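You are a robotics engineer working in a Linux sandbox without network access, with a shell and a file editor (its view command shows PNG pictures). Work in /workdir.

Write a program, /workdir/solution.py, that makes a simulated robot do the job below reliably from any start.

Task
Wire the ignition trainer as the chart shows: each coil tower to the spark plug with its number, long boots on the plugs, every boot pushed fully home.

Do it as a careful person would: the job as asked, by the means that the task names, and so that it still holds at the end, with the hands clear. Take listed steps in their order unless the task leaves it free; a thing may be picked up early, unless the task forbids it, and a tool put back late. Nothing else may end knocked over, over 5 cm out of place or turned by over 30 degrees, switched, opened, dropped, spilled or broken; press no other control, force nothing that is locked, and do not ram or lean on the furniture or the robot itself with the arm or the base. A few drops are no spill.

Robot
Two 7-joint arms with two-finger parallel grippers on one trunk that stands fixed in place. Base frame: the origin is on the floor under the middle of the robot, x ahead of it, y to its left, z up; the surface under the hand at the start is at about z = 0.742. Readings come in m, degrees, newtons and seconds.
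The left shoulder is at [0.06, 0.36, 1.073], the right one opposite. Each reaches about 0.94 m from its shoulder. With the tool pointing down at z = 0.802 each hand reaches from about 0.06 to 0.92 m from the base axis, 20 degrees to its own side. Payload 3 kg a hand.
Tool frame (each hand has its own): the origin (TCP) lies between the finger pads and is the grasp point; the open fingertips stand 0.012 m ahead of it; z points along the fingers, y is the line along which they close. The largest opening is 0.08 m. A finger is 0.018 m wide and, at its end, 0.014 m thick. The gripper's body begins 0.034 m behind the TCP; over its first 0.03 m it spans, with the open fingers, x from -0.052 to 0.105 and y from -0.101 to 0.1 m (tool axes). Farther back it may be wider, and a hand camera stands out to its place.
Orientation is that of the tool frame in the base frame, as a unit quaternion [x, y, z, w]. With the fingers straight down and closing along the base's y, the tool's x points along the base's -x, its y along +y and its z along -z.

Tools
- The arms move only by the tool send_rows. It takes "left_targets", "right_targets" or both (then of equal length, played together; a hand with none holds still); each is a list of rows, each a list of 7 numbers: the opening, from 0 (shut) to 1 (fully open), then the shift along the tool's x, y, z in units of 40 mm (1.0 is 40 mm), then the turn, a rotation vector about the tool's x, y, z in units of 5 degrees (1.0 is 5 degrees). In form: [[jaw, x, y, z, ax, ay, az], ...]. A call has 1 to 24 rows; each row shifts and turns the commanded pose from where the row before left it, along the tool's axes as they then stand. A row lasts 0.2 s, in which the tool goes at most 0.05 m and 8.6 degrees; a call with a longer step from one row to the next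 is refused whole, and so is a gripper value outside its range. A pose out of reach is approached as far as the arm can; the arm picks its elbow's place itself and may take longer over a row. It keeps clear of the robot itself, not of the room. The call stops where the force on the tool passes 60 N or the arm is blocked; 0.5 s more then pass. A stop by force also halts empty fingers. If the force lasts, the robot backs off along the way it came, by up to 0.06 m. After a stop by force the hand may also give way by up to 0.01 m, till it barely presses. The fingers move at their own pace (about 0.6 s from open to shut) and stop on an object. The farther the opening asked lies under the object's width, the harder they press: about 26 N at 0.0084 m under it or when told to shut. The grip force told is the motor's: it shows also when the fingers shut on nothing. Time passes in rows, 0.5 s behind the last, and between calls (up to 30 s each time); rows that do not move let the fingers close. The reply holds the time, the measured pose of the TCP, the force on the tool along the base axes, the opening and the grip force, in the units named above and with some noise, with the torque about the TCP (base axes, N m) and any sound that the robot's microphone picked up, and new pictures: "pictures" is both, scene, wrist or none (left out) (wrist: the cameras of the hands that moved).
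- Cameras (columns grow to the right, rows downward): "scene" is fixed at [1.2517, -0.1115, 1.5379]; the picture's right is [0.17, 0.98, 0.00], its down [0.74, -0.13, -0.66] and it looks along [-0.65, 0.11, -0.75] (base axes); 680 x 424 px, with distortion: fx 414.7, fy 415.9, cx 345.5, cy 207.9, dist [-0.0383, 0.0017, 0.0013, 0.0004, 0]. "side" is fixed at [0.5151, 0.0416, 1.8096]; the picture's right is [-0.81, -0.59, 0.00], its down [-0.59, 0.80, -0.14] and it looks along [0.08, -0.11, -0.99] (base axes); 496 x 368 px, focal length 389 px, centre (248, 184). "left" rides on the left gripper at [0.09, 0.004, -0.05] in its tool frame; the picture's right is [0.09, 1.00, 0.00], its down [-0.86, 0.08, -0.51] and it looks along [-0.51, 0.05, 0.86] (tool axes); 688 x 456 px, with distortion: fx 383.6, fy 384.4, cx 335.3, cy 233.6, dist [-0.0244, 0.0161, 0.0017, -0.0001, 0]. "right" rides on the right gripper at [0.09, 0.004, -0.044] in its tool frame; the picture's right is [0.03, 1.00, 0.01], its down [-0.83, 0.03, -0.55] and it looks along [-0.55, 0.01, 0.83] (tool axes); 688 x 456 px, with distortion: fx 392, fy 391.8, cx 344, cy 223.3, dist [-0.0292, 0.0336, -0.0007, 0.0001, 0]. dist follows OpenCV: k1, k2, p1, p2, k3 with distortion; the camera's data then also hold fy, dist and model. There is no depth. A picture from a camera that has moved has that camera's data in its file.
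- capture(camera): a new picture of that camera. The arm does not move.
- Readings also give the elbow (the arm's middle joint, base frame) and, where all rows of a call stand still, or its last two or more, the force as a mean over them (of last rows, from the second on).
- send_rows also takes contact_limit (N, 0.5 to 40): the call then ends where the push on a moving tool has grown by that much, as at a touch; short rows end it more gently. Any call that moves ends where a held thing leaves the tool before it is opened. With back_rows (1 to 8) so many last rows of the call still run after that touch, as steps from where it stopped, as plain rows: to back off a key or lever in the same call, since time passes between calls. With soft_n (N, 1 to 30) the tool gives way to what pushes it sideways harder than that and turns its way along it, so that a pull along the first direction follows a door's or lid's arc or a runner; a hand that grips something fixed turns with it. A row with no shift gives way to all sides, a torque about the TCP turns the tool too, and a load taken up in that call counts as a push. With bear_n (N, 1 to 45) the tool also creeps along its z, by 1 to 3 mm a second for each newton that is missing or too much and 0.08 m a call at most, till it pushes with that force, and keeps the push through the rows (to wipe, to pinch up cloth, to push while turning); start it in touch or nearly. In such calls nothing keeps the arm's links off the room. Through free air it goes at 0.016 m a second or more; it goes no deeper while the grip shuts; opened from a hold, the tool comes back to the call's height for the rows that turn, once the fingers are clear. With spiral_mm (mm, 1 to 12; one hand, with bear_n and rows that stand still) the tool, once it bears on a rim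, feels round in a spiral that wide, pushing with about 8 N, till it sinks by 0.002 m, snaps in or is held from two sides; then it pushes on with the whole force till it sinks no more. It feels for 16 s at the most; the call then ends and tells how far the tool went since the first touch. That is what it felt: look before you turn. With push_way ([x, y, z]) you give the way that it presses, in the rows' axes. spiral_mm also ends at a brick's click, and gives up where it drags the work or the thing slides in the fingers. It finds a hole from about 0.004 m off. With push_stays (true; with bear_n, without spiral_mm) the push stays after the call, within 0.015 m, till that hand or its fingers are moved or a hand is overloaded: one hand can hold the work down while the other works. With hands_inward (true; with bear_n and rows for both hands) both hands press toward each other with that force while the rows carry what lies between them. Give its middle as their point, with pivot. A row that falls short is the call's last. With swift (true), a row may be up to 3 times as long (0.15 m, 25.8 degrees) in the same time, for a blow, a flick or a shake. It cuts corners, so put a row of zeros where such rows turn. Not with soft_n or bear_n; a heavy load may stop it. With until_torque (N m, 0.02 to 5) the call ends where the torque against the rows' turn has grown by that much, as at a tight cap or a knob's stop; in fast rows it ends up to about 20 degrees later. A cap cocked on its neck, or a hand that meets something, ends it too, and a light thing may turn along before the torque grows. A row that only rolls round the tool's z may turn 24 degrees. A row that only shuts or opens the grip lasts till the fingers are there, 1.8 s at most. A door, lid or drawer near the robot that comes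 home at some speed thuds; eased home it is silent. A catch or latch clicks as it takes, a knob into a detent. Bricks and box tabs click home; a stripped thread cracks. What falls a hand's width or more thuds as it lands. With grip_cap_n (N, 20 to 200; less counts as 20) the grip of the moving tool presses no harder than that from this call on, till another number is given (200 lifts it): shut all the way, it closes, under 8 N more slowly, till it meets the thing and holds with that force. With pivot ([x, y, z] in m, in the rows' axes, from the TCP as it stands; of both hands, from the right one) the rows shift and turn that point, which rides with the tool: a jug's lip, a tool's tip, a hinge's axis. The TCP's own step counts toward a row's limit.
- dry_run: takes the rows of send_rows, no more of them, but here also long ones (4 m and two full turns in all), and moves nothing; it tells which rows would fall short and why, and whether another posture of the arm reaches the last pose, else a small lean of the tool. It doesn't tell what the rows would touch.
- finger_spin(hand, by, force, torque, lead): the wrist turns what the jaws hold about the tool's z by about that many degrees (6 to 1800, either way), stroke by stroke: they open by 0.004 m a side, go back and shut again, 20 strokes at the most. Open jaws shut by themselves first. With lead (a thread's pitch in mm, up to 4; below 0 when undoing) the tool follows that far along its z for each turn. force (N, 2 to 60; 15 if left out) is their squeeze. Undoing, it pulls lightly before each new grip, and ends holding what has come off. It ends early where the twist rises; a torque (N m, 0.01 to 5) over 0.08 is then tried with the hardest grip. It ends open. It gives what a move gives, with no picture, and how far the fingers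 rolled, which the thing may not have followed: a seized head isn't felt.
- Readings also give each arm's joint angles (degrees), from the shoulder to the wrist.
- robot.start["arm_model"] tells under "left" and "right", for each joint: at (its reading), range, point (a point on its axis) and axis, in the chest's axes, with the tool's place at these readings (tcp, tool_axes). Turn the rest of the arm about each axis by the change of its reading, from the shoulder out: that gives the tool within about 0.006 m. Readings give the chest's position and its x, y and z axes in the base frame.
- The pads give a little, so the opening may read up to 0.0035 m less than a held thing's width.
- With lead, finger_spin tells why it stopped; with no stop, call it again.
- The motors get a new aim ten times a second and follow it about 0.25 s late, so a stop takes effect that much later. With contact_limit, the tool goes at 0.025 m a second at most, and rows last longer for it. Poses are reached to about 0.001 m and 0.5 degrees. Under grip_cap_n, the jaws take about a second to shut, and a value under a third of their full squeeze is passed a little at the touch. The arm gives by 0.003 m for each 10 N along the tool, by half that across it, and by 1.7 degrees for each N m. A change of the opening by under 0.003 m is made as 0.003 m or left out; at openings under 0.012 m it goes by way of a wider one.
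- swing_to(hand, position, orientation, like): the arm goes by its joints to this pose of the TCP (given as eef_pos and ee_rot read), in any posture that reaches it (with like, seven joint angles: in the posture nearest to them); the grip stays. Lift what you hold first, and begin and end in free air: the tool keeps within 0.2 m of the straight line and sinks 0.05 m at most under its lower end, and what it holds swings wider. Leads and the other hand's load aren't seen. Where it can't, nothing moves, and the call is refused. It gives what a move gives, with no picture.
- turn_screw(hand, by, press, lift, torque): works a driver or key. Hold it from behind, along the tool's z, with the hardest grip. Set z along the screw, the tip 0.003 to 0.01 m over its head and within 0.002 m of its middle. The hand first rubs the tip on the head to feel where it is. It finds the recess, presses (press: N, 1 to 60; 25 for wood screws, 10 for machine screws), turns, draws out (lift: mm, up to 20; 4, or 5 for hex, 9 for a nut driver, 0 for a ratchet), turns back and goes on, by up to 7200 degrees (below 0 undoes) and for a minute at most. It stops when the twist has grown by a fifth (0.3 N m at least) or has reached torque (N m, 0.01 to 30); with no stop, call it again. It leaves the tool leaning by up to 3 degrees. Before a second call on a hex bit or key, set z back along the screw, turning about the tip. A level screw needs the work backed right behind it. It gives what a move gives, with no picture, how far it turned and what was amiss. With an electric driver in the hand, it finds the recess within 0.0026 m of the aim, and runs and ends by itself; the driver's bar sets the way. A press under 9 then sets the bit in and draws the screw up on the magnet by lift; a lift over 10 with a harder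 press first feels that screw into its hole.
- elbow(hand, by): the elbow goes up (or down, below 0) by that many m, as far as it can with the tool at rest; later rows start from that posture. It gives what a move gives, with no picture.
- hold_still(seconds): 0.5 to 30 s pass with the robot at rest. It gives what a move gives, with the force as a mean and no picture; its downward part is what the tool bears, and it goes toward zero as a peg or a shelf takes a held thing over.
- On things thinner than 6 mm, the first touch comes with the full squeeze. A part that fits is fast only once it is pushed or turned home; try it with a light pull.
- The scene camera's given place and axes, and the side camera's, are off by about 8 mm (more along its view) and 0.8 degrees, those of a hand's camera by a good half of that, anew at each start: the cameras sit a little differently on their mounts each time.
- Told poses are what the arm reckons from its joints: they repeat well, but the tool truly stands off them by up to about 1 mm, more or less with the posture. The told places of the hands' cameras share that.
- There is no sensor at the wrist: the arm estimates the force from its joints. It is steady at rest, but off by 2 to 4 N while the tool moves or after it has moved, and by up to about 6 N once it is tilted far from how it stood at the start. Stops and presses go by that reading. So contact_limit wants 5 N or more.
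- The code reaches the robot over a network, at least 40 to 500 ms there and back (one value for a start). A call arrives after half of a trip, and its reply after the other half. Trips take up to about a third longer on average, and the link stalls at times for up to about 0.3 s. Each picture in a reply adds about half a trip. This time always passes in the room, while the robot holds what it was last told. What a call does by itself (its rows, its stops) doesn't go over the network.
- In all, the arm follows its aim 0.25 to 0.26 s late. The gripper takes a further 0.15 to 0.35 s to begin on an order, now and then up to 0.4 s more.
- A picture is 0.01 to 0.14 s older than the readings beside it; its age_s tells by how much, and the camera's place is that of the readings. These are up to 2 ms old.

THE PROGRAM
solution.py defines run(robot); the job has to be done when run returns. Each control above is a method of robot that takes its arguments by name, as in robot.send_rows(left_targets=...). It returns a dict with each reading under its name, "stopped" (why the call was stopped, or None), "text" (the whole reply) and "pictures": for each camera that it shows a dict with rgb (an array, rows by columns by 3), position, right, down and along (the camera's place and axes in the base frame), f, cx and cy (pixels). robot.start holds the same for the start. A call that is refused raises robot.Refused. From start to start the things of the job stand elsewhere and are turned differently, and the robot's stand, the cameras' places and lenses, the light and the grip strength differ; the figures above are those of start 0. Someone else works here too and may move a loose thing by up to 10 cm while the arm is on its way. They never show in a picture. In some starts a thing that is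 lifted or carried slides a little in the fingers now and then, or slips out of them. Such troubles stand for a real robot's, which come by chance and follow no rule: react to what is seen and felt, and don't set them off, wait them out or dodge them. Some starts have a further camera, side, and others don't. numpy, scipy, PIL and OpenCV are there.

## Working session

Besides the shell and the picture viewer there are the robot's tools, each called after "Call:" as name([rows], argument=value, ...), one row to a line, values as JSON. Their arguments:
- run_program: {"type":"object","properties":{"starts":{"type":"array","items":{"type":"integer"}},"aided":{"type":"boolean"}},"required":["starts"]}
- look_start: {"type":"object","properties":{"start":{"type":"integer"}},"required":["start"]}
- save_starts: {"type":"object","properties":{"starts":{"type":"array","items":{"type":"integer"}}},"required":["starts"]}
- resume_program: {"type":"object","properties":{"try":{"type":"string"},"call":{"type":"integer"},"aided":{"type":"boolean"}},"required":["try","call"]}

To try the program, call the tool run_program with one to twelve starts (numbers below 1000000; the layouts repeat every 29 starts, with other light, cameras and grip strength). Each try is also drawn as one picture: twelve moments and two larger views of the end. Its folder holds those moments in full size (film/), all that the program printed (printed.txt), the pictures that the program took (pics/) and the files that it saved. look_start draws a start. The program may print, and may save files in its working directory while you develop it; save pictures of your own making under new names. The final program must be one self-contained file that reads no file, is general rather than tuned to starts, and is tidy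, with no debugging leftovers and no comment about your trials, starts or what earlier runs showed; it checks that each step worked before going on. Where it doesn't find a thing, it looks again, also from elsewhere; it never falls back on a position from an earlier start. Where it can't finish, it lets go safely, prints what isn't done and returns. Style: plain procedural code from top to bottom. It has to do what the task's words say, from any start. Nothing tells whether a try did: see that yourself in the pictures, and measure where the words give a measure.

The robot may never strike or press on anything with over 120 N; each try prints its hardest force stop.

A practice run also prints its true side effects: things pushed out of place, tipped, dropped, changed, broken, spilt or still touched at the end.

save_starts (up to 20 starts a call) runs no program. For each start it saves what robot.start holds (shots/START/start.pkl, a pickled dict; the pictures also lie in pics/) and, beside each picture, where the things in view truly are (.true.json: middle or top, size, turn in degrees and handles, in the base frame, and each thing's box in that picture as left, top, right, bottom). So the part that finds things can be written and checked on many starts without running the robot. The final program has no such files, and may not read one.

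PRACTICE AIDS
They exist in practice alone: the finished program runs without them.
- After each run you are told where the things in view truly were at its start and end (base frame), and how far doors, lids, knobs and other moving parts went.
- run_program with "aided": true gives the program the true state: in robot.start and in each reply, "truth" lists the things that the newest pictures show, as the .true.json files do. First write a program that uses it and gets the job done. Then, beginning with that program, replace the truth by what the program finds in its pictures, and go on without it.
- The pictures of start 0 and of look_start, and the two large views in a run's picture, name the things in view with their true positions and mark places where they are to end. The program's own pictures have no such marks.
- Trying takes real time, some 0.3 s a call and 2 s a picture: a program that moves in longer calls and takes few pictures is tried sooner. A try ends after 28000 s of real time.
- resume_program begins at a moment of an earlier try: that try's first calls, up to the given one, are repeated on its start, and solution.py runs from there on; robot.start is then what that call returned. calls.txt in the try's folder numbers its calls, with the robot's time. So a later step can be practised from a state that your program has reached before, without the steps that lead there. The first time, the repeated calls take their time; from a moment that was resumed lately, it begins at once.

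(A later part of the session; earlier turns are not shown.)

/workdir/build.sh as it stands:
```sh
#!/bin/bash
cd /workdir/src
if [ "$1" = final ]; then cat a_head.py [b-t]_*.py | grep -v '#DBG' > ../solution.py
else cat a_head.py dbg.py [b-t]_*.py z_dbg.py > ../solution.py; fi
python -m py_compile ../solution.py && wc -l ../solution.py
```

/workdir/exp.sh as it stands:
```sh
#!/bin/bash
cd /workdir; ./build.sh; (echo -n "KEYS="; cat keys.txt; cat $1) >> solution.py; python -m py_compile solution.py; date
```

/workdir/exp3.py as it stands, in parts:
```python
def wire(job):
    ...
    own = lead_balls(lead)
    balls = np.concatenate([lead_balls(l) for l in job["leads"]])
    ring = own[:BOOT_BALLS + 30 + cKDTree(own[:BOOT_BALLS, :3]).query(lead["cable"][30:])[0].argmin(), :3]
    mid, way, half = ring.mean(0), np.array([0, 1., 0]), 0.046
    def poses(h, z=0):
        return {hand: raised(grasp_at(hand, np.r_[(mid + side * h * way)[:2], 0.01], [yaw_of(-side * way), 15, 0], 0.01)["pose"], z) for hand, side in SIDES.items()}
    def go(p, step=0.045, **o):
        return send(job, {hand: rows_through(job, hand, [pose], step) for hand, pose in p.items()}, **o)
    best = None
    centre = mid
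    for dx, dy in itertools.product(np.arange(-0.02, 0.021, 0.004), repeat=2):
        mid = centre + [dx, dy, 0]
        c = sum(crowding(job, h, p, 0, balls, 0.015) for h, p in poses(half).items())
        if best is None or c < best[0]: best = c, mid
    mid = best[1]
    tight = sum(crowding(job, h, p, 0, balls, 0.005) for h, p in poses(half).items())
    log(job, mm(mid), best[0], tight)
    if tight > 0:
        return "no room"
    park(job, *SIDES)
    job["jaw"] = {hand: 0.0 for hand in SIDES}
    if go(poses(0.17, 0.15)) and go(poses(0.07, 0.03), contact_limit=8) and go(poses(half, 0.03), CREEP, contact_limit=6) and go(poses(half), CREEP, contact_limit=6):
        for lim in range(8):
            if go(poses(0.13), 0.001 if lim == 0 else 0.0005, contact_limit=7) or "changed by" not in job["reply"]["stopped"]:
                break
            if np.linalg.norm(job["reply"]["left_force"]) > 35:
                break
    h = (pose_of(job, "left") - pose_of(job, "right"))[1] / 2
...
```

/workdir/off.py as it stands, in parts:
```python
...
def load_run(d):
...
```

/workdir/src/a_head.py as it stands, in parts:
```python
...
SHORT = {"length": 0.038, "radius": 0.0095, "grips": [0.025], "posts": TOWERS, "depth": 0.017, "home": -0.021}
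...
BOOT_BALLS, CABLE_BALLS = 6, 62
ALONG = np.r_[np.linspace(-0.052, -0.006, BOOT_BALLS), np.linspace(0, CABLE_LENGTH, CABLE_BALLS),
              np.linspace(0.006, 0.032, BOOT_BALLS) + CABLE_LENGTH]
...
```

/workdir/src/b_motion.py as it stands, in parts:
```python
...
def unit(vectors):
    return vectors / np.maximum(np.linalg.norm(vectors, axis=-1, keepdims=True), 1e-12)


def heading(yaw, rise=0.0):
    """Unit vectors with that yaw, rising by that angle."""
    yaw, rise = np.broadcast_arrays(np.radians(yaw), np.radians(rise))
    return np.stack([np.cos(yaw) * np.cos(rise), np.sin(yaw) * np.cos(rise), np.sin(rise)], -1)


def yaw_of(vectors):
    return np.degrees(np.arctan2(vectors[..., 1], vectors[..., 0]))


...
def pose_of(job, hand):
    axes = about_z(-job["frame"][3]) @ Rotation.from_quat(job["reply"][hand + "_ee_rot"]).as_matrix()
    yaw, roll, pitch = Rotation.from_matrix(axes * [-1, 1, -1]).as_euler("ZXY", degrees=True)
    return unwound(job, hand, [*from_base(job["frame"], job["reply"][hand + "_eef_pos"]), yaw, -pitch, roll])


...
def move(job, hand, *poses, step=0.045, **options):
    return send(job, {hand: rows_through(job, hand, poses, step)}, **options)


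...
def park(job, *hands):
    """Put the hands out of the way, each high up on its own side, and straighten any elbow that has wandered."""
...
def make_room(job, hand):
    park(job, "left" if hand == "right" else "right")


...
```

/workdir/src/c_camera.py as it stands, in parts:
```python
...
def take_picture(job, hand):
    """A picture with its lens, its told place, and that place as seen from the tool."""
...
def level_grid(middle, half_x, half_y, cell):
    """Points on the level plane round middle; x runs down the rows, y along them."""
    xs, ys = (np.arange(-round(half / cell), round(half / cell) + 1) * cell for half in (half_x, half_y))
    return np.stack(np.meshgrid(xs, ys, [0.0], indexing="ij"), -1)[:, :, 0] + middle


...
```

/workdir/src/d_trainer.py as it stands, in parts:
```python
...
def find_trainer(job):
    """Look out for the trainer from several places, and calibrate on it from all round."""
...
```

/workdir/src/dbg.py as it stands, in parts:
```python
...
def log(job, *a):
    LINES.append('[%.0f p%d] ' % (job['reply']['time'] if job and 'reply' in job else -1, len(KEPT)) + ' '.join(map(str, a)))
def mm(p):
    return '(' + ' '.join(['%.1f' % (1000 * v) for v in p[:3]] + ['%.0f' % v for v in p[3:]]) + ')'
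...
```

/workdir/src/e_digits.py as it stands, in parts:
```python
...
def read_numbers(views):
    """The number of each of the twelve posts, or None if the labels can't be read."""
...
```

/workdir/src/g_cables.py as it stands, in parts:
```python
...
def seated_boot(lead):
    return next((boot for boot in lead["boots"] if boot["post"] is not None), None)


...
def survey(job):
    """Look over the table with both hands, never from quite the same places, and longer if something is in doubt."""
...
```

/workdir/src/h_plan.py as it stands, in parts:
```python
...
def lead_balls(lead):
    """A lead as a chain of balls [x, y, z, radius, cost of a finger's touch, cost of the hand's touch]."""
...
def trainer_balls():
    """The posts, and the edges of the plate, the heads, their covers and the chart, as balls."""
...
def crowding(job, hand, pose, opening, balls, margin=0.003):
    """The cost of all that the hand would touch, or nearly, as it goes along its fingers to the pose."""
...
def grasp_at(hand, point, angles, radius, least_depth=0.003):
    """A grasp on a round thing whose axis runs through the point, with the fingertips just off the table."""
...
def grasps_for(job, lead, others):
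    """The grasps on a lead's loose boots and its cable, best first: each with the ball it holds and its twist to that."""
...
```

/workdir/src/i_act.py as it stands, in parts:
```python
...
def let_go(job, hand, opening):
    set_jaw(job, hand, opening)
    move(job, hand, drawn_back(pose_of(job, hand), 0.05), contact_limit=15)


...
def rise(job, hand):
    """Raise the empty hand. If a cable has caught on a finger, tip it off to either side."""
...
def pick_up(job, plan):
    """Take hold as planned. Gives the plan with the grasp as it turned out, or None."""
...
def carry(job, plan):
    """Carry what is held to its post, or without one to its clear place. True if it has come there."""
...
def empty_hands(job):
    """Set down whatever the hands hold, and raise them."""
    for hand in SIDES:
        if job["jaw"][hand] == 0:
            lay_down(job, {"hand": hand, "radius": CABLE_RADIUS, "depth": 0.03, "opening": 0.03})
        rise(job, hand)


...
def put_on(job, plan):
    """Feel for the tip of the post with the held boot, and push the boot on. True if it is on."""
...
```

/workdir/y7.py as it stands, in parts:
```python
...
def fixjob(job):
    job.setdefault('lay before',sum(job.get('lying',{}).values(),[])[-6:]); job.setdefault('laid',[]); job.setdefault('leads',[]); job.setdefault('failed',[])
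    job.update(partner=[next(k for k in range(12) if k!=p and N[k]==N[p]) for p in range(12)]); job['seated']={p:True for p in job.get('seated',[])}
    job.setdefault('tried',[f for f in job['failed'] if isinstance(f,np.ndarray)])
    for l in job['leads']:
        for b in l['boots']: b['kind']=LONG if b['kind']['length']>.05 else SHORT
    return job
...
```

```bash
cd /workdir && cat > y14.py <<'E'
from y7 import *
for a in ['025_start8:0','019_start8:0','019_start8:16','019_start8:21','019_start8:23']:
    d,n=a.split(':'); K,E=load_run(d); e=[e for e in E if 'ids' in e][int(n)]; job=fixjob(e['job']); job['leads']=e['leads']
    gap = lambda l: cKDTree(l["cable"][30:]).query(lead_balls(l)[:BOOT_BALLS, :3])[0].min()
    lead=min(job['leads'],key=gap); own=lead_balls(lead); balls=np.concatenate([lead_balls(l) for l in job['leads']])
    from scipy.spatial import Delaunay
    g=level_grid(own[:,:3].mean(0),.1,.1,.003).reshape(-1,3)[:,:2]
    room=(np.linalg.norm(g[:,None]-balls[:,:2],axis=2)-balls[:,3]).min(1)
    for r in (.016,.018,.02):
        s=g[(room>r)&(Delaunay(own[:-BOOT_BALLS,:2]).find_simplex(g)>=0)]
        D=np.linalg.norm(s[:,None]-s,axis=2); i,j=np.unravel_index(D.argmax(),D.shape); print(a,r,D.max().round(3),s[i],s[j],yaw_of(s[i]-s[j]).round())
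E
python y14.py
```

```text
025_start8:0 0.016 0.105 [-0.3455 -0.071 ] [-0.2615 -0.134 ] 143.0
025_start8:0 0.018 0.102 [-0.3455 -0.074 ] [-0.2615 -0.131 ] 146.0
025_start8:0 0.02 0.097 [-0.3425 -0.074 ] [-0.2585 -0.122 ] 150.0
019_start8:0 0.016 0.105 [-0.3451 -0.0717] [-0.2611 -0.1347] 143.0
019_start8:0 0.018 0.102 [-0.3421 -0.0717] [-0.2671 -0.1407] 137.0
019_start8:0 0.02 0.098 [-0.3421 -0.0747] [-0.2671 -0.1377] 140.0
019_start8:16 0.016 0.107 [-0.2156 -0.3567] [-0.1976 -0.4617] 100.0
019_start8:16 0.018 0.103 [-0.2186 -0.3597] [-0.2036 -0.4617] 98.0
019_start8:16 0.02 0.099 [-0.2216 -0.3627] [-0.1886 -0.4557] 110.0
019_start8:21 0.016 0.104 [-0.2313 -0.4881] [-0.1533 -0.4191] -139.0
019_start8:21 0.018 0.099 [-0.2343 -0.4791] [-0.1473 -0.4311] -151.0
019_start8:21 0.02 0.096 [-0.2283 -0.4851] [-0.1473 -0.4341] -148.0
019_start8:23 0.016 0.106 [-0.2405 -0.4061] [-0.1355 -0.3911] -172.0
019_start8:23 0.018 0.103 [-0.2375 -0.4091] [-0.1355 -0.3971] -173.0
019_start8:23 0.02 0.097 [-0.2345 -0.4091] [-0.1385 -0.3941] -171.0
```

```bash
cd /workdir && python - <<'E'
s=open('/workdir/exp3.py').read()
i=s.index('    best = None'); j=s.index('    park(job')
s=s[:i]+'''    from scipy.spatial import Delaunay
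    g = level_grid(own[:, :3].mean(0), .1, .1, .002).reshape(-1, 3)
    room = (np.linalg.norm(g[:, None, :2] - balls[:, :2], axis=2) - balls[:, 3]).min(1)
    s = g[(room > 0.015) & (Delaunay(own[:-BOOT_BALLS, :2]).find_simplex(g[:, :2]) >= 0)]
    t = s @ heading(105)
    a, b = s[t.argmax()], s[t.argmin()]
    mid, way, half = (a + b) / 2, unit(a - b), np.linalg.norm(a - b) / 2
    tight = sum(crowding(job, h, p, 0, balls, 0.002) for h, p in poses(half).items())
    log(job, mm(mid), half, yaw_of(way), tight)
    if tight > 0 or half < 0.044:
        return "no room"
'''+s[j:]
open('/workdir/exp3.py','w').write(s)
t=open('/workdir/y14.py').read(); t=t[:t.index('    for r in')]+'''    s=g[(room>.015)&(Delaunay(own[:-BOOT_BALLS,:2]).find_simplex(g)>=0)]; t=s@heading(105)[:2]; A,B=s[t.argmax()],s[t.argmin()]
    print(a,np.linalg.norm(A-B),yaw_of(A-B),[crowding(job,h,grasp_at(h,np.r_[p,.01],[yaw_of(q-p),15,0],.01)['pose'],0,balls,.002) for h,p,q in [('left',A,B),('right',B,A)]])
'''; open('/workdir/y14.py','w').write(t.replace('.003)','.002)'))
E
python y14.py; ./exp.sh exp3.py
```

```text
025_start8:0 0.10023971268913333 118.61045966596521 [np.float64(0.6022497902417261), np.float64(1.0300731487888077)]
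019_start8:0 0.10200000000000002 118.07248693585296 [np.float64(1.275760445148213), np.float64(3.2857278295588195)]
019_start8:16 0.10881176406988353 107.10272896905238 [np.float64(0.6338571651499914), np.float64(0.0)]
019_start8:21 0.09929753269845125 117.59729586864374 [np.float64(12.329858023883807), np.float64(0.2160573017910019)]
019_start8:23 0.10065783625729292 110.9557767306322 [np.float64(13.811546305874783), np.float64(0.11626676679479057)]
1348 ../solution.py
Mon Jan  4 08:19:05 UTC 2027
```

```bash
cd /workdir && sed -i 's/room>.015/room>.02/' y14.py && sed -i 's/room > 0.015/room > 0.02/' exp3.py && python y14.py; ./exp.sh exp3.py
```

```text
025_start8:0 0.08802272433866155 111.31791227546158 [np.float64(0.0), np.float64(33.988484595684525)]
019_start8:0 0.09264987857520378 122.66091272167384 [np.float64(0.0), np.float64(0.6665199640305985)]
019_start8:16 0.09929753269845125 108.79988515865266 [np.float64(0.0), np.float64(0.0)]
019_start8:21 0.08883692925805126 121.18497465873838 [np.float64(2.562672133202975), np.float64(0.0)]
019_start8:23 0.08919641248391105 109.6538240580533 [np.float64(6.0), np.float64(0.0)]
1348 ../solution.py
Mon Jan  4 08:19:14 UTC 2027
```

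```bash
cd /workdir && cat > exp4.py <<'E'

def wire(job):
    views = find_trainer(job)
    numbers = read_numbers(views)
    job["partner"] = [next(k for k in range(12) if k != post and numbers[k] == numbers[post]) for post in range(12)]
    survey(job)
    gap = lambda l: cKDTree(l["cable"][30:]).query(lead_balls(l)[:BOOT_BALLS, :3])[0].min()
    def holds(lead):
        others = np.concatenate([trainer_balls()] + [lead_balls(o) for o in job["leads"] if o is not lead])
        free = dict(lead, boots=[dict(b, post=None) for b in lead["boots"]])
        return [dict(g, lead=lead) for g in grasps_for(job, free, others)]
    lead = min(job["leads"], key=gap)
    plan = next(dict(g, post=11) for g in holds(lead) if "boot" in g and g["boot"]["kind"] is SHORT and g["hand"] == "right" and g["lean"] < 20)
    log(job, 'PLAN', mm(plan["pose"]), plan["cost"])
    make_room(job, "right")
    plan = pick_up(job, plan)
    if not plan or not carry(job, plan) or not put_on(job, plan):
        empty_hands(job)
        return "not on"
    let_go(job, "right", plan["opening"])
    job["seated"][11] = job["snapped"]
    job["leads"] = [l for l in job["leads"] if l is not lead]
    rise(job, "right")
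    survey(job)
    lead = next(l for l in job["leads"] if seated_boot(l))
    plan = next(g for g in holds(lead) if "piece" in g and ALONG[g["ball"]] < 0.08)
    hand = plan["hand"]
    log(job, 'PLAN', hand, mm(plan["pose"]), plan["cost"], gap(lead), mm(lead["boots"][0]["pose"]))
    make_room(job, hand)
    plan = pick_up(job, plan)
    if not plan:
        return "no hold"
    way = -heading(lead["boots"][0]["pose"][3])
    goal = pose_of(job, hand)
    goal[:3] = [-0.085, goal[1] + 0.09 * np.sign(way[1]), 0.065]
    for lim in range(8):
        if move(job, hand, goal, step=0.001, contact_limit=7) or "changed by" not in job["reply"]["stopped"]:
            break
        take_picture(job, hand)
        if np.linalg.norm(job["reply"][hand + "_force"]) > 30:
            break
    take_picture(job, hand)
    move(job, hand, pose_of(job, hand) - [0, 0.015 * np.sign(way[1]), 0, 0, 0, 0], step=0.004)
    let_go(job, hand, plan["opening"])
    rise(job, hand)
    survey(job)
    return "experiment"
E
./exp.sh exp4.py
```

```text
1348 ../solution.py
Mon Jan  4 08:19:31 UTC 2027
```

Call:
run_program(starts=[8])

```text
start 8: the program ran to its end; ended at 163 s after 64 calls; force stops 0; side effects: none; picture: runs/026_start8/film.png
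truly, at the start (base frame, m): ignition lead middle [0.382, 0.156, 0.751]; long boot middle [0.362, 0.034, 0.755], turned -134.0 degrees; short boot middle [0.426, 0.027, 0.757], turned 175.0 degrees; ignition lead middle [0.352, -0.273, 0.753]; long boot middle [0.382, -0.209, 0.756], turned -83.0 degrees; short boot middle [0.378, -0.163, 0.762], turned 18.0 degrees; ignition lead middle [0.427, -0.547, 0.755]; long boot middle [0.367, -0.44, 0.756], turned 21.0 degrees; short boot middle [0.384, -0.424, 0.758], turned 15.0 degrees; ignition lead middle [0.63, 0.162, 0.755]; long boot middle [0.591, 0.054, 0.755], turned 157.0 degrees; short boot middle [0.617, 0.028, 0.758], turned -175.0 degrees; ignition lead middle [0.577, -0.14, 0.751]; long boot middle [0.469, -0.199, 0.755], turned 164.0 degrees; short boot middle [0.522, -0.268, 0.757], turned 73.0 degrees; ignition lead middle [0.51, -0.556, 0.756]
truly, at the end (base frame, m): ignition lead middle [0.382, 0.156, 0.751]; long boot middle [0.362, 0.034, 0.755], turned -134.0 degrees; short boot middle [0.426, 0.027, 0.757], turned 175.0 degrees; ignition lead middle [0.536, -0.255, 0.771]; long boot middle [0.602, -0.273, 0.793], turned -118.0 degrees; short boot middle [0.647, -0.268, 0.798], turned -79.0 degrees; ignition lead middle [0.427, -0.547, 0.755]; long boot middle [0.367, -0.44, 0.756], turned 21.0 degrees; short boot middle [0.384, -0.424, 0.758], turned 15.0 degrees; ignition lead middle [0.63, 0.162, 0.755]; long boot middle [0.591, 0.054, 0.755], turned 157.0 degrees; short boot middle [0.617, 0.028, 0.758], turned -175.0 degrees; ignition lead middle [0.571, -0.121, 0.751]; long boot middle [0.471, -0.181, 0.755], turned 124.0 degrees; short boot middle [0.469, -0.205, 0.757], turned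 26.0 degrees; ignition lead middle [0.51, -0.556, 0.756]
Not done: no hold
time 162 plans 0 failed 0 pics 25
```

```bash
cd /workdir && ls && cat build.sh && wc -l src/* && cat src/a_head.py src/b_motion.py
```

```text
__pycache__
build.sh
cal4.pkl
dev.py
e1.py
e2.py
e3.py
e4.py
e5.py
ed.py
exp.sh
exp1.py
exp2.py
exp3.py
exp4.py
film.py
jobs.pkl
keys.txt
lg.sh
m1.py
m2.py
m3.py
m4.py
m5.log
m5.pkl
m5.py
m6.py
m7.py
mkjob.py
mont.py
off.py
old_collect.py
pics
pics.py
pl.sh
reloc.py
rod.py
rod2.py
runs
sh.py
shots
sk.py
solution.py
src
src_v1
src_v2
src_v3
start0
story.py
sv.py
v
x1.py
x2.py
x3.py
x3lib.py
x4.py
x5.py
xlib.py
y1.py
y10.py
y11.py
y12.py
y13.py
y14.py
y2.py
y3.py
y4.py
y5.py
y6.py
y7.py
y8.py
y9.py
z1.py
z2.py
z3.py
z4.py
z5.py
#!/bin/bash
cd /workdir/src
if [ "$1" = final ]; then cat a_head.py [b-t]_*.py | grep -v '#DBG' > ../solution.py
else cat a_head.py dbg.py [b-t]_*.py z_dbg.py > ../solution.py; fi
python -m py_compile ../solution.py && wc -l ../solution.py
   81 src/a_head.py
  139 src/b_motion.py
   71 src/c_camera.py
  108 src/d_trainer.py
   24 src/dbg.py
   26 src/e_digits.py
  128 src/f_boots.py
  185 src/g_cables.py
  319 src/h_plan.py
  202 src/i_act.py
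   59 src/t_main.py
    6 src/z_dbg.py
 1348 total
"""Wire the ignition trainer: each coil tower to the spark plug with the same number.

The number labels give the trainer's place and calibrate the hand cameras. Then, lead by
lead, the cables are traced in pictures from above, a long boot is pushed on a plug, and the
short boot at the other end of that cable is pushed on the tower with the plug's number.

Lengths are in metres, angles in degrees. Places are in the trainer's frame: the origin is on
the table under the middle of the tower tips, x is the way that boots go on, z is up.
A pose is [x, y, z, yaw, pitch, roll]; with all three angles 0 the fingers point down and
the hand's camera looks toward +x.
"""
import contextlib
import itertools

import cv2
import numpy as np
from scipy import ndimage
from scipy.optimize import least_squares, linear_sum_assignment
from scipy.spatial import cKDTree
from scipy.spatial.transform import Rotation

# The trainer. Its twelve posts are six plugs and then six towers, each from left to right.
POST_Y = np.array([0.3, 0.24, 0.18, -0.18, -0.24, -0.3, 0.102, 0.064, 0.019, -0.019, -0.064, -0.102])
POST_Z = 0.0525
PLUGS, TOWERS = range(6), range(6, 12)
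LABELS = np.c_[[0.0578] * 6 + [0.05] * 6, POST_Y, [0.079] * 6 + [0.077] * 6]
LABEL_SIDE = 0.024
DIGITS = """
.##.. .###. .###. ..##. ####. .###.
###.. ##.## ##.## ..##. ##... ##...
..#.. ...## ...## .#.#. ####. ##...
..#.. ..##. ..##. .#.#. ##### #####
..#.. .##.. ...## ##.## ....# ##..#
..#.. ##... ##.## ##### #..## ##.##
##### ##### .###. ...#. .###. .###.
"""

# The leads. For a boot: its length, its radius, how far from its tail it may be gripped, the
# posts that take it, how far it goes over one, and the x of its tail when it is home.
LONG = {"length": 0.058, "radius": 0.0085, "grips": [0.028, 0.042], "posts": PLUGS, "depth": 0.031, "home": -0.0395}
SHORT = {"length": 0.038, "radius": 0.0095, "grips": [0.025], "posts": TOWERS, "depth": 0.017, "home": -0.021}
TAPER = 0.014
CABLE_LENGTH = 0.433
CABLE_RADIUS = 0.0035

# A lead is modelled as a chain of balls. For each: how far it is along the cable, and how
# much it would matter if another lead came to lie on it.
BOOT_BALLS, CABLE_BALLS = 6, 62
ALONG = np.r_[np.linspace(-0.052, -0.006, BOOT_BALLS), np.linspace(0, CABLE_LENGTH, CABLE_BALLS),
              np.linspace(0.006, 0.032, BOOT_BALLS) + CABLE_LENGTH]
WORTH = np.repeat([1.3, 0.1, 0.3], [BOOT_BALLS, CABLE_BALLS, BOOT_BALLS])

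# Seeing. A lookout is the place (x, y) on the table that the left hand looks at, and its pitch.
LOOKOUTS = [(-0.13, 0.5, -14), (-0.2, 0.3, -28), (-0.15, 0.15, -8), (-0.1, 0.17, -28), (-0.24, 0.42, -5)]
TRACE_STEP = 0.007
BEND_COST = 2.5
SURE_BOOT = 0.6
SURE_PAIR = 5
LEAST_GAIN = 4

# Handling.
LEANS = (0, 8, 15, 25, 33)  # how far the fingers may lean toward the mouth of a boot that they hold
HIGH = 0.17  # an empty hand clears everything at this height
HANG = 0.4  # a lead that is held by one end hangs free at this height
NEAREST_X = -0.29  # leads are laid no nearer to the robot, for the table's edge
RAKE_X, RAKED_X = -0.016, -0.125  # how far the fingers reach under the posts, and how far they draw a lead out
CREEP = 0.002  # the length of a row in which the fingers may meet something
FIRM_PUSH = 50
HOME_WITHIN = 0.003
MOST_STEPS = 28

# The robot.
SIDES = {"left": 1, "right": -1}
ROUGH_TABLE_Z = 0.742
PARKED_JOINTS = [-43, -25, 0, 135, 0, 65, -43]
FULL_OPENING = 0.08
FINGERTIP = 0.012
# A finger's half width and thickness at two places along the tool's z.
FINGER_SECTIONS = [(FINGERTIP, 0.009, 0.014), (-0.034, 0.011, 0.027)]


# ---------------------------------------------------------------- moving the arms

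def unit(vectors):
    return vectors / np.maximum(np.linalg.norm(vectors, axis=-1, keepdims=True), 1e-12)


def heading(yaw, rise=0.0):
    """Unit vectors with that yaw, rising by that angle."""
    yaw, rise = np.broadcast_arrays(np.radians(yaw), np.radians(rise))
    return np.stack([np.cos(yaw) * np.cos(rise), np.sin(yaw) * np.cos(rise), np.sin(rise)], -1)


def yaw_of(vectors):
    return np.degrees(np.arctan2(vectors[..., 1], vectors[..., 0]))


def about_z(yaw):
    return Rotation.from_euler("z", yaw, degrees=True).as_matrix()


def tool_axes(pose):
    lean = Rotation.from_euler("ZXY", pose[..., [3, 5, 4]] * [1, 1, -1], degrees=True)
    return lean.as_matrix() * [-1, 1, -1]


def from_base(frame, point):
    """A point of the base frame in a frame that is given as [x, y, z, yaw]."""
    return (np.asarray(point) - frame[:3]) @ about_z(frame[3])


def wrist_turn(job, hand, pose):
    """About how far the last joint stands from the middle of its range at that pose."""
    middle = yaw_of(pose[..., :3] - from_base(job["frame"], job["shoulder"][hand])) - 45 * SIDES[hand]
    return (pose[..., 3] - middle + 180) % 360 - 180, middle


def unwound(job, hand, pose):
    """The pose, with the yaw at which the last joint is within its range."""
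    pose = np.array(pose, float)
    pose[3] = sum(wrist_turn(job, hand, pose))
    return pose


def stretch(job, hand, pose):
    """The distance from the shoulder to the wrist at that pose."""
    along = tool_axes(pose)[..., 2]
    arm = pose[..., :3] - 0.207 * along - from_base(job["frame"], job["shoulder"][hand])
    return np.linalg.norm(arm - 0.088 * unit(arm - along * (arm * along).sum(-1, keepdims=True)), axis=-1)


def pose_of(job, hand):
    axes = about_z(-job["frame"][3]) @ Rotation.from_quat(job["reply"][hand + "_ee_rot"]).as_matrix()
    yaw, roll, pitch = Rotation.from_matrix(axes * [-1, 1, -1]).as_euler("ZXY", degrees=True)
    return unwound(job, hand, [*from_base(job["frame"], job["reply"][hand + "_eef_pos"]), yaw, -pitch, roll])


def raised(pose, by):
    return np.asarray(pose) + [0, 0, by, 0, 0, 0]


def at_height(pose, z):
    return raised(pose, z - pose[2])


def drawn_back(pose, by):
    """The pose, moved back along the fingers."""
    return pose - by * np.r_[tool_axes(pose)[:, 2], 0, 0, 0]


def rows_through(job, hand, poses, step):
    """Rows that lead from where the hand is through the poses, at most step apart."""
    rows, here = [], pose_of(job, hand)
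    for pose in poses:
        way = unwound(job, hand, pose) - here
        count = int(np.ceil(max(np.linalg.norm(way[:3]) / step, np.abs(way[3:]).sum() / max(step * 180, 8), 0.5)))
        for _ in range(count):
            axes, here = tool_axes(here), here + way / count
            turn = Rotation.from_matrix(axes.T @ tool_axes(here)).as_rotvec(degrees=True)
            rows.append([job["jaw"][hand], *(way[:3] @ axes / count / 0.04).tolist(), *(turn / 5).tolist()])
    return rows


def still_rows(job, hand, count):
    return [[job["jaw"][hand], 0, 0, 0, 0, 0, 0]] * count


def send(job, rows, **options):
    """Play the rows of one hand or both. True if nothing stopped them."""
    count = max(len(part) for part in rows.values())
    rows = {hand: part + still_rows(job, hand, count - len(part)) for hand, part in rows.items()}
    for first in range(0, count, 24):
        targets = {hand + "_targets": part[first:first + 24] for hand, part in rows.items()}
        job["reply"] = job["robot"].send_rows(**targets, **options)
        job["snapped"] |= "snap" in str(job["reply"].get("heard"))
        note(job, rows, options)  #DBG
        if job["reply"]["stopped"]:
            return False
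    return True


def move(job, hand, *poses, step=0.045, **options):
    return send(job, {hand: rows_through(job, hand, poses, step)}, **options)


def move_both(job, poses):
    return send(job, {hand: rows_through(job, hand, [pose], 0.045) for hand, pose in poses.items()})


def set_jaw(job, hand, opening):
    """Open or shut the fingers, and give the gap at which they end."""
    job["jaw"][hand] = float(opening / FULL_OPENING)
    send(job, {hand: still_rows(job, hand, 2)})
    return job["reply"][hand + "_finger_gap"]


def park(job, *hands):
    """Put the hands out of the way, each high up on its own side, and straighten any elbow that has wandered."""
    frame = job["frame"]
    places = {hand: [0.36, 0.64 * SIDES[hand], float(frame[2]) + 0.37] for hand in hands}
    move_both(job, {hand: np.r_[from_base(frame, places[hand]), -frame[3], 0, 0] for hand in hands})
    for hand in hands:
        if abs(job["reply"][hand + "_joint angles"][2]) > 30:
            log(job, 'swing', hand, job["reply"][hand + "_joint angles"])  #DBG
            with contextlib.suppress(job["robot"].Refused):
                job["reply"] = job["robot"].swing_to(hand=hand, position=places[hand], orientation=[0, 1, 0, 0],
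                                                     like=PARKED_JOINTS)
            log(job, 'swung', hand, job["reply"][hand + "_joint angles"])  #DBG


def make_room(job, hand):
    park(job, "left" if hand == "right" else "right")


def can_follow(job, hand, *poses):
    reply = job["robot"].dry_run(**{hand + "_targets": rows_through(job, hand, poses, 0.25)[:24]})
    if hand + " hand would fall short" in reply: log(job, 'dry', hand, reply["text"])  #DBG
    return hand + " hand would fall short" not in reply
```

```bash
cd /workdir && cat src/h_plan.py
```

```text
# ---------------------------------------------------------------- ways to take hold

def lead_balls(lead):
    """A lead as a chain of balls [x, y, z, radius, cost of a finger's touch, cost of the hand's touch]."""
    ends = []
    for boot in lead["boots"]:
        along = np.linspace(0.006, boot["kind"]["length"] - 0.006, BOOT_BALLS)
        costs = [4, 4] if boot["post"] is None else [100, 100]
        ends.append(np.c_[boot_point(boot, along), np.tile([boot["kind"]["radius"], *costs], (BOOT_BALLS, 1))])
    return np.r_[ends[0][::-1], np.c_[lead["cable"], np.tile([CABLE_RADIUS, 0.7, 0.1], (CABLE_BALLS, 1))], ends[1]]


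def trainer_balls():
    """The posts, and the edges of the plate, the heads, their covers and the chart, as balls."""
    balls = [[x, y, POST_Z, radius] for y in POST_Y[PLUGS] for x, radius in [(-0.009, 0.0035), (0.002, 0.006)]]
    balls += [[x, y, POST_Z, radius] for y in POST_Y for x, radius in [(0.007, 0.007), (0.017, 0.007), (0.03, 0.01)]]
    for x, z, end in [(0.03, 0.002, 0.36), (0.04, 0.03, 0.33), (0.04, 0.075, 0.33), (0.075, 0.1, 0.33),
                      (0.12, 0.1, 0.36), (0.13, 0.25, 0.36)]:
        balls += [[x, y, z, 0.006] for y in np.linspace(-end, end, 60)]
    return np.c_[balls, np.full((len(balls), 2), 100)]


def crowding(job, hand, pose, opening, balls, margin=0.003):
    """The cost of all that the hand would touch, or nearly, as it goes along its fingers to the pose."""
    x, y, z = np.moveaxis((balls[:, :3] - pose[..., None, :3]) @ tool_axes(pose), -1, 0)
    (tip, _, thin), (root, wide, thick) = FINGER_SECTIONS
    lens = job["mount"][hand][0]
    jaws = np.max([abs(x) - wide, abs(y) - opening / 2 - np.interp(z, [root, tip], [thick, thin]), z - tip], 0)
    body = np.max([abs(x + 0.005) - 0.047, abs(y) - 0.102, z - root], 0)
    camera = np.max([abs(x - lens[0] - 0.005) - 0.03, abs(y - lens[1]) - 0.025, z - lens[2] - 0.016], 0)
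    gaps = np.stack([jaws, np.minimum(body, camera)], -1) - balls[:, 3:4]
    return (balls[:, 4:] * np.clip(1 - gaps / margin, 0, 1.5)).sum((-1, -2))


def strain(job, hand, pose):
    """A cost that rises as the pose nears the limits of the arm."""
    reach, turn = stretch(job, hand, pose), abs(wrist_turn(job, hand, pose)[0])
    across = -SIDES[hand] * pose[..., 1]
    excess = [(reach - 0.65) / 0.025, (0.29 - reach) / 0.025, (turn - 125) / 12, (across - 0.1) / 0.12]
    return (np.maximum(excess, 0) ** 3).sum(0)


def grasp_at(hand, point, angles, radius, least_depth=0.003):
    """A grasp on a round thing whose axis runs through the point, with the fingertips just off the table."""
    opening = 2 * radius + 0.009 if radius > CABLE_RADIUS else 0.022
    pose = np.r_[point, angles]
    slopes = np.abs(tool_axes(pose)[2])
    lowest = point[2] - slopes @ [FINGER_SECTIONS[0][1], opening / 2 + FINGER_SECTIONS[0][2], FINGERTIP]
    depth = max(least_depth, ((0.002 if radius > CABLE_RADIUS else 0.0005) - lowest) / slopes[2])
    return {"hand": hand, "pose": drawn_back(pose, depth), "depth": depth, "opening": opening, "radius": radius}


def leaning(yaw, rise, lean):
    """The hand's yaw and pitch over a boot. For a far lean it is turned round, so that its camera is on top."""
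    return (yaw, rise + lean) if lean < 20 else (yaw + 180, -rise - lean)


def boot_grasp(hand, boot, grip, lean, roll, least_depth):
    """A grasp on a boot, grip from its tail."""
    angles = [*leaning(*boot["pose"][3:], lean), roll]
    grasp = grasp_at(hand, boot_point(boot, grip), angles, boot["kind"]["radius"], least_depth)
    return dict(grasp, boot=boot, grip=grip, lean=lean, roll=roll, least_depth=least_depth)


def repeats(places, pose, within):
    """A cost for trying again what has been tried at one of the places."""
    return 2.5 * sum(np.linalg.norm(pose[..., :2] - place[:2], axis=-1) < within for place in places)


def grasp_cost(job, grasp, balls):
    hand, pose = grasp["hand"], grasp["pose"]
    lens_z = pose[2] + tool_axes(pose)[2] @ job["mount"][hand][0]
    cost = strain(job, hand, pose) + repeats(job["tried"], pose, 0.02) + abs(pose[4]) / 20 + abs(pose[5]) / 4
    if cost > 25 or lens_z < 0.03 or grasp["depth"] > FINGERTIP + 0.001:
        return np.inf
    return cost + crowding(job, hand, pose, grasp["opening"], balls)


def grasps_for(job, lead, others):
    """The grasps on a lead's loose boots and its cable, best first: each with the ball it holds and its twist to that."""
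    own, grasps = lead_balls(lead), []
    for end, boot in enumerate(lead["boots"]):
        if boot["post"] is None and boot["score"] > 0.45:
            balls = np.r_[others, own[:-BOOT_BALLS - 2] if end else own[BOOT_BALLS + 2:]]
            for choice in itertools.product(SIDES, [boot], boot["kind"]["grips"], LEANS, (0, 6, -6), (0.003, 0.007)):
                grasp = boot_grasp(*choice)
                cost = grasp_cost(job, grasp, balls) + 20 * (grasp["grip"] - 0.025) + 300 * (grasp["depth"] - 0.0045)
                along = CABLE_LENGTH + grasp["grip"] if end else -grasp["grip"]
                twist = grasp["pose"][3] - boot["pose"][3] + 180 * (1 - end)
                grasps.append(dict(grasp, cost=cost, ball=abs(ALONG - along).argmin(), twist=twist))
    doubts = 15 * np.maximum(misfits(job["views"], lead) - 0.4, 0)
    for ball in range(BOOT_BALLS + (24 if seated_boot(lead) else 4), BOOT_BALLS + CABLE_BALLS - 3, 2):
        piece, balls = own[ball - 2:ball + 3, :3], np.r_[others, own[:ball - 2], own[ball + 3:]]
        course = unit(piece[3] - piece[1])
        # A lead is steered best from near a free boot, and worst by its bend.
        remote = np.interp(ALONG[ball], [0, 0.13, 0.17, 0.27, 0.31, CABLE_LENGTH],
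                           [9, 7, 6, 4, 2.5, 0] if seated_boot(lead) else [1, 1.5, 5, 5, 2.5, 2])
        remote += doubts[ball - BOOT_BALLS]
        for hand, turn, pitch in itertools.product(SIDES, (0, 22, -22, 180, 158, -158), (0, 15, -15, -30)):
            grasp = grasp_at(hand, piece[2], [yaw_of(course) + turn, pitch, 0], CABLE_RADIUS)
            cost = grasp_cost(job, grasp, balls) + abs(heading(turn)[1]) + 3 * abs(course[2]) + remote
            grasps.append(dict(grasp, cost=cost, ball=ball, twist=turn, piece=piece))
    return sorted((grasp for grasp in grasps if grasp["cost"] < 25), key=lambda grasp: grasp["cost"])


def rakes_for(job, lead, others):
    """The ways to draw a lead out from under the posts: the shut fingers go down behind it and are pulled back."""
    own, rakes = lead_balls(lead), []
    for hand, (ball, (x, y, z, radius)) in itertools.product(SIDES, enumerate(own[:, :4])):
        if RAKED_X + 0.03 < x < RAKE_X - 0.005 and z < 0.016:
            rake = grasp_at(hand, [min(x + radius + 0.018, RAKE_X), y, 0.01], [*leaning(0, 0, LEANS[-1]), 0], 0.01)
            swept = (abs(others[:, 1] - y) < 0.03) & (RAKED_X - 0.03 < others[:, 0]) & (others[:, 0] < x)
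            cost = grasp_cost(job, dict(rake, opening=0), np.r_[others, own]) + 0.2 * swept.sum()
            cost += np.interp(ALONG[ball], [0, 0.04, CABLE_LENGTH], [14, 12, 14])
            rakes.append(dict(rake, cost=cost, lead=lead, post=None, raking=True))
            rakes[-1].update(ball=ball, parts=(cost,))  #DBG
    return rakes


# ---------------------------------------------------------------- choosing what to do next

def open_posts(job, lead):
    """The posts that the lead's next boot may go on: a free plug, or the one that matches its seated boot's."""
    if seated_boot(lead):
        return [job["partner"][seated_boot(lead)["post"]]]
    return [plug for plug in PLUGS if plug not in job["seated"] and job["partner"][plug] not in job["seated"]]


def handedness(lead):
    """1 if the bend that a cable keeps carries its second boot to the left of its first, else -1."""
    course = np.unwrap(np.radians(yaw_of(np.diff(lead["cable"][::3], axis=0))))
    return 1 if course[-1] < course[0] else -1


def mismatch(job, lead, plug):
    """The cost of a plug at which a loose lead's short boot would land on the inner, crowded side."""
    side = handedness(lead)
    rivals = sum(handedness(other) == side for other in job["leads"] if not seated_boot(other))
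    suited = sum(side * POST_Y[post] > 0 for post in open_posts(job, lead))
    return 10 * (side * POST_Y[plug] < 0 and rivals <= suited)


def covering(job, points, plug, side):
    """How badly a lead that is wired to the plug, landing to that side, would cover or shut in a loose lead's points."""
    x, y = points[..., 0], points[..., 1]
    ends = POST_Y[[plug, job["partner"][plug]]]
    in_loop = abs(y - ends.mean()) < np.ptp(ends) / 2 + np.where(x > -0.15, 0.08, 0.02)
    in_landing = abs(y - POST_Y[plug] - 0.13 * side) < 0.14
    return np.maximum(np.clip(10 * x + 2.4, 0, 2) * in_loop, np.clip(2.5 * x + 0.6, 0, 0.25) * in_landing) @ WORTH


def exposure(job, points, plugs):
    return np.max([covering(job, points, plug, np.sign(POST_Y[plug])) for plug in plugs], 0)


def burden(lead, other):
    """How much of the other lead lies on this one."""
    apart, nearest = cKDTree(other["cable"][:, :2]).query(lead["cable"][:, :2])
    return (apart < 0.006) @ np.clip(0.4 + 100 * (other["cable"][nearest, 2] - lead["cable"][:, 2]), 0, 0.8)


def post_pose(grasp, post, short_by):
    """The pose at which the held boot is that much short of home on the post."""
    point = boot_point(home_boot(post), grasp["grip"] - short_by)
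    return drawn_back(np.r_[point, leaning(0, 0, grasp["lean"]), 0], grasp["depth"])


def landing_start(grasp, plug, side):
    """The pose from which a hanging lead comes in sideways to a plug, so that its other boot lands well clear."""
    x = -0.07 if side * POST_Y[plug] > 0 else -0.13
    return np.r_[x, POST_Y[plug] + 0.25 * side, 0.33, leaning(0, 0, grasp["lean"]), 0]


def onward_costs(job, lead):
    """The cost of bringing the lead's next boot to a post, for each hand, lean and post."""
    costs, side = {}, handedness(lead)
    for hand, lean, post in itertools.product(SIDES, LEANS, open_posts(job, lead)):
        grasp = {"lean": lean, "grip": 0.028, "depth": 0.005}
        costs[hand, lean, post] = strain(job, hand, post_pose(grasp, post, 0))
        if not seated_boot(lead):
            costs[hand, lean, post] += 0.5 * strain(job, hand, landing_start(grasp, post, side)) + mismatch(job, lead, post)
    return costs


def lead_shapes(layouts, side):
    """A lead's points and their courses for each layout [x, y, yaw of its first boot, how far its bend is opened]."""
    yaw, opened = layouts[:, 2:3], layouts[:, 3:]
    bend = np.interp(ALONG, [0.165, 0.253], [0, 180]) - opened * np.interp(ALONG, [0.08, 0.35], [0, 1])
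    courses = yaw + 180 - side * bend
    points = np.cumsum(np.diff(ALONG, prepend=0)[:, None] * heading(courses)[..., :2], 1)
    return points + (layouts[:, :2] - points[:, BOOT_BALLS])[:, None], courses


def level_poses(points, z, yaws, pitch):
    return np.column_stack([points, *np.broadcast_arrays(z, yaws, pitch, 0)])


def handiness(job, onward, points, yaws, balls):
    """The extra cost of taking a boot to a post from each of these places among the balls."""
    costs = []
    for hand, lean in itertools.product(SIDES, LEANS):
        least = min(cost for key, cost in onward.items() if key[:2] == (hand, lean))
        poses = level_poses(points, 0.014, *leaning(yaws, 0, lean))
        costs.append(strain(job, hand, poses) + crowding(job, hand, poses, 0.04, balls, 0.03) / 50 + lean / 10 + least)
    return np.min(costs, 0) - np.min(costs)


def clear_places(job, lead, others, onward):
    """The best ways for the lead to lie, out of the way and with its next boot free and handy: points, courses, costs."""
    fixed = seated_boot(lead)
    if fixed:
        choices = fixed["pose"][:1], fixed["pose"][1:2], range(-20, 21, 5), range(-90, 101, 5)
    else:
        choices = np.arange(-0.27, -0.03, 0.025), np.arange(-0.6, 0.61, 0.03), range(0, 360, 20), [30]
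    points, courses = lead_shapes(np.array(list(itertools.product(*choices)), float), handedness(lead))
    x, y = points[:, BOOT_BALLS if fixed else 0:].T
    within = ((x > NEAREST_X) & (x < np.where(abs(y) > 0.4, 0.03, -0.03)) & (abs(y) < 0.6)).all(0)
    points, courses = points[within], courses[within]
    apart, nearest = cKDTree(others[:, :2]).query(points)
    near = np.clip(1.5 - apart / 0.035, 0, 1)
    costs = 0.3 * (near * (others[nearest, 3] > 2 * CABLE_RADIUS)).sum(1)
    if fixed:
        costs += 0.7 * near[:, 30:] @ WORTH[::-1][30:]
        costs += handiness(job, onward, points[:, -2], courses[:, -2], others[others[:, 4] > 10])
    else:
        costs += 0.7 * near @ (WORTH + 0.5 * (ALONG > CABLE_LENGTH))
        costs += handiness(job, onward, points[:, 3], courses[:, 3] + 180, others[:0])
        costs += 0.5 * exposure(job, points, open_posts(job, lead))
    best = np.argsort(costs)[:400]
    return points[best], courses[best], costs[best]


def release_height(grasp):
    """A boot is set down on the table; a cable is let go above it, lest it spring up between the fingers."""
    return 0.055 if "piece" in grasp else grasp["radius"] + grasp["depth"] + 0.002


def laying(job, plan):
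    """The plan to lay a lead in the best of its clear places that the grasp allows."""
    hand, pose, ball, lead = plan["hand"], plan["pose"], plan["ball"], plan["lead"]
    points, courses, costs = plan["places"]
    goals = level_poses(points[:, ball], release_height(plan), courses[:, ball] + plan["twist"], pose[4])
    # A hanging end touches down first; the held part is then drawn away from it, which opens the bend.
    spread = np.interp(ALONG[ball], [-0.02, 0.02, 0.13, 0.27, 0.42, 0.45], [0.12, 0.18, 0.16, -0.11, -0.11, -0.08])
    spread *= 0 if seated_boot(lead) else handedness(lead)
    overs = level_poses(goals[:, :2] + spread * heading(courses[:, 0] - 90)[:, :2], 0.3, goals[:, 3], pose[4])
    costs = (costs + strain(job, hand, goals) + 0.5 * strain(job, hand, overs) + repeats(job["laid"], goals, 0.05)
             + 2 * np.linalg.norm(goals[:, :2] - pose[:2], axis=1))
    best = costs.argmin()
    cost = plan["cost"] + 6 + 2 * len(job["laid"]) + 0.7 * costs[best]
    plan = dict(plan, shape=points[best], parts=(*plan["parts"], costs[best]))  #DBG
    return dict(plan, post=None, goal=goals[best], over=overs[best], cost=cost)


def plans_for(job, lead):
    """All that could be done with a lead: to put a boot on a post, or to lay it where it is handier."""
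    rest = [other for other in job["leads"] if other is not lead]
    others = np.concatenate([trainer_balls()] + [lead_balls(other) for other in rest])
    if seated_boot(lead) is lead["boots"][1]:
        lead = dict(lead, boots=lead["boots"][::-1], cable=lead["cable"][::-1])
    posts = open_posts(job, lead)
    if seated_boot(lead):
        urgency, costs = 70, {post: 0 for post in posts if lead["margin"] >= SURE_PAIR}
    else:
        urgency = exposure(job, lead_balls(lead), posts) + np.clip(200 * (NEAREST_X - lead["cable"][:, 0].mean()), 0, 8)
        loose = [lead_balls(other) for other in rest if not seated_boot(other)]
        costs = {plug: sum(covering(job, balls, plug, handedness(lead)) for balls in loose) for plug in posts}
    onward = onward_costs(job, lead)
    places = clear_places(job, lead, others, onward)
    holds = [dict(grasp, lead=lead, places=places) for grasp in grasps_for(job, lead, others)]
    holds = [dict(hold, parts=(hold["cost"], -urgency)) for hold in holds]  #DBG
    fittings = [dict(hold, post=post, cost=hold["cost"] + onward[hold["hand"], hold["lean"], post])
                for hold in holds for post in costs if "boot" in hold and post in hold["boot"]["kind"]["posts"]]
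    moves = [laying(job, hold) for hold in holds[:150]] + rakes_for(job, lead, others)
    # Nothing is won by moving a lead that is both handy and out of the way.
    costs[None] = 2 * max(12 - urgency - min((plan["cost"] for plan in fittings), default=12), 0)
    order = sum(burden(lead, other) for other in rest) - urgency
    return [dict(plan, cost=plan["cost"] + costs[plan["post"]] + order) for plan in fittings + moves]


def way_up(start, height):
    """The poses that lift a lead, away from the posts and from the table's edge."""
    clear = start + [np.clip(-0.16 - start[0], -0.08, 0.05), 0, 0, 0, 0, 0]
    return [raised(start, 0.02), at_height(clear, min(height, HIGH)), at_height(clear, height)]


def way_for(plan, start):
    """The poses through which what is held is lifted, those through which it goes across, and those that lower it."""
    post, tethered = plan["post"], seated_boot(plan["lead"])
    if "raking" in plan:
        return [], [], [np.r_[RAKED_X, start[1:]]]
    if post is None and tethered:
        return way_up(start, 0.13), [at_height(plan["goal"], 0.13)], [plan["goal"]]
    if post is None:
        knee = at_height(plan["over"], 0.22 if "piece" in plan else 0.3)
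        return way_up(start, HANG), [at_height(knee, HANG), knee, (knee + plan["goal"]) / 2], [plan["goal"]]
    before = post_pose(plan, post, plan["boot"]["kind"]["depth"] + 0.012)
    if tethered:
        over = np.r_[-0.07, (start[1] + before[1]) / 2, 0.22, before[3:]]
        return [at_height(start, 0.13)], [over, at_height(before, 0.13)], [before]
    aside, near = landing_start(plan, post, handedness(plan["lead"])), raised(before, 0.03)
    return way_up(start, HANG), [at_height(aside, HANG), aside, 0.2 * aside + 0.8 * near], [near, before]


def choose_plan(job):
    """The best plan that the arm can follow from end to end, or None."""
    plans = [plan for lead in job["leads"] if loose_boots(lead) and open_posts(job, lead) for plan in plans_for(job, lead)]
    refused = []
    for plan in sorted(plans, key=lambda each: each["cost"]):
        hand, pose = plan["hand"], plan["pose"]
        key = (hand, plan["post"], *np.round(pose / [0.03, 0.03, 1, 40, 7, 100]))
        if key not in refused and len(refused) < 40:
            make_room(job, hand)
            if can_follow(job, hand, at_height(pose, HIGH), pose, *itertools.chain(*way_for(plan, pose))):
                return plan
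            refused.append(key)
    return None
```

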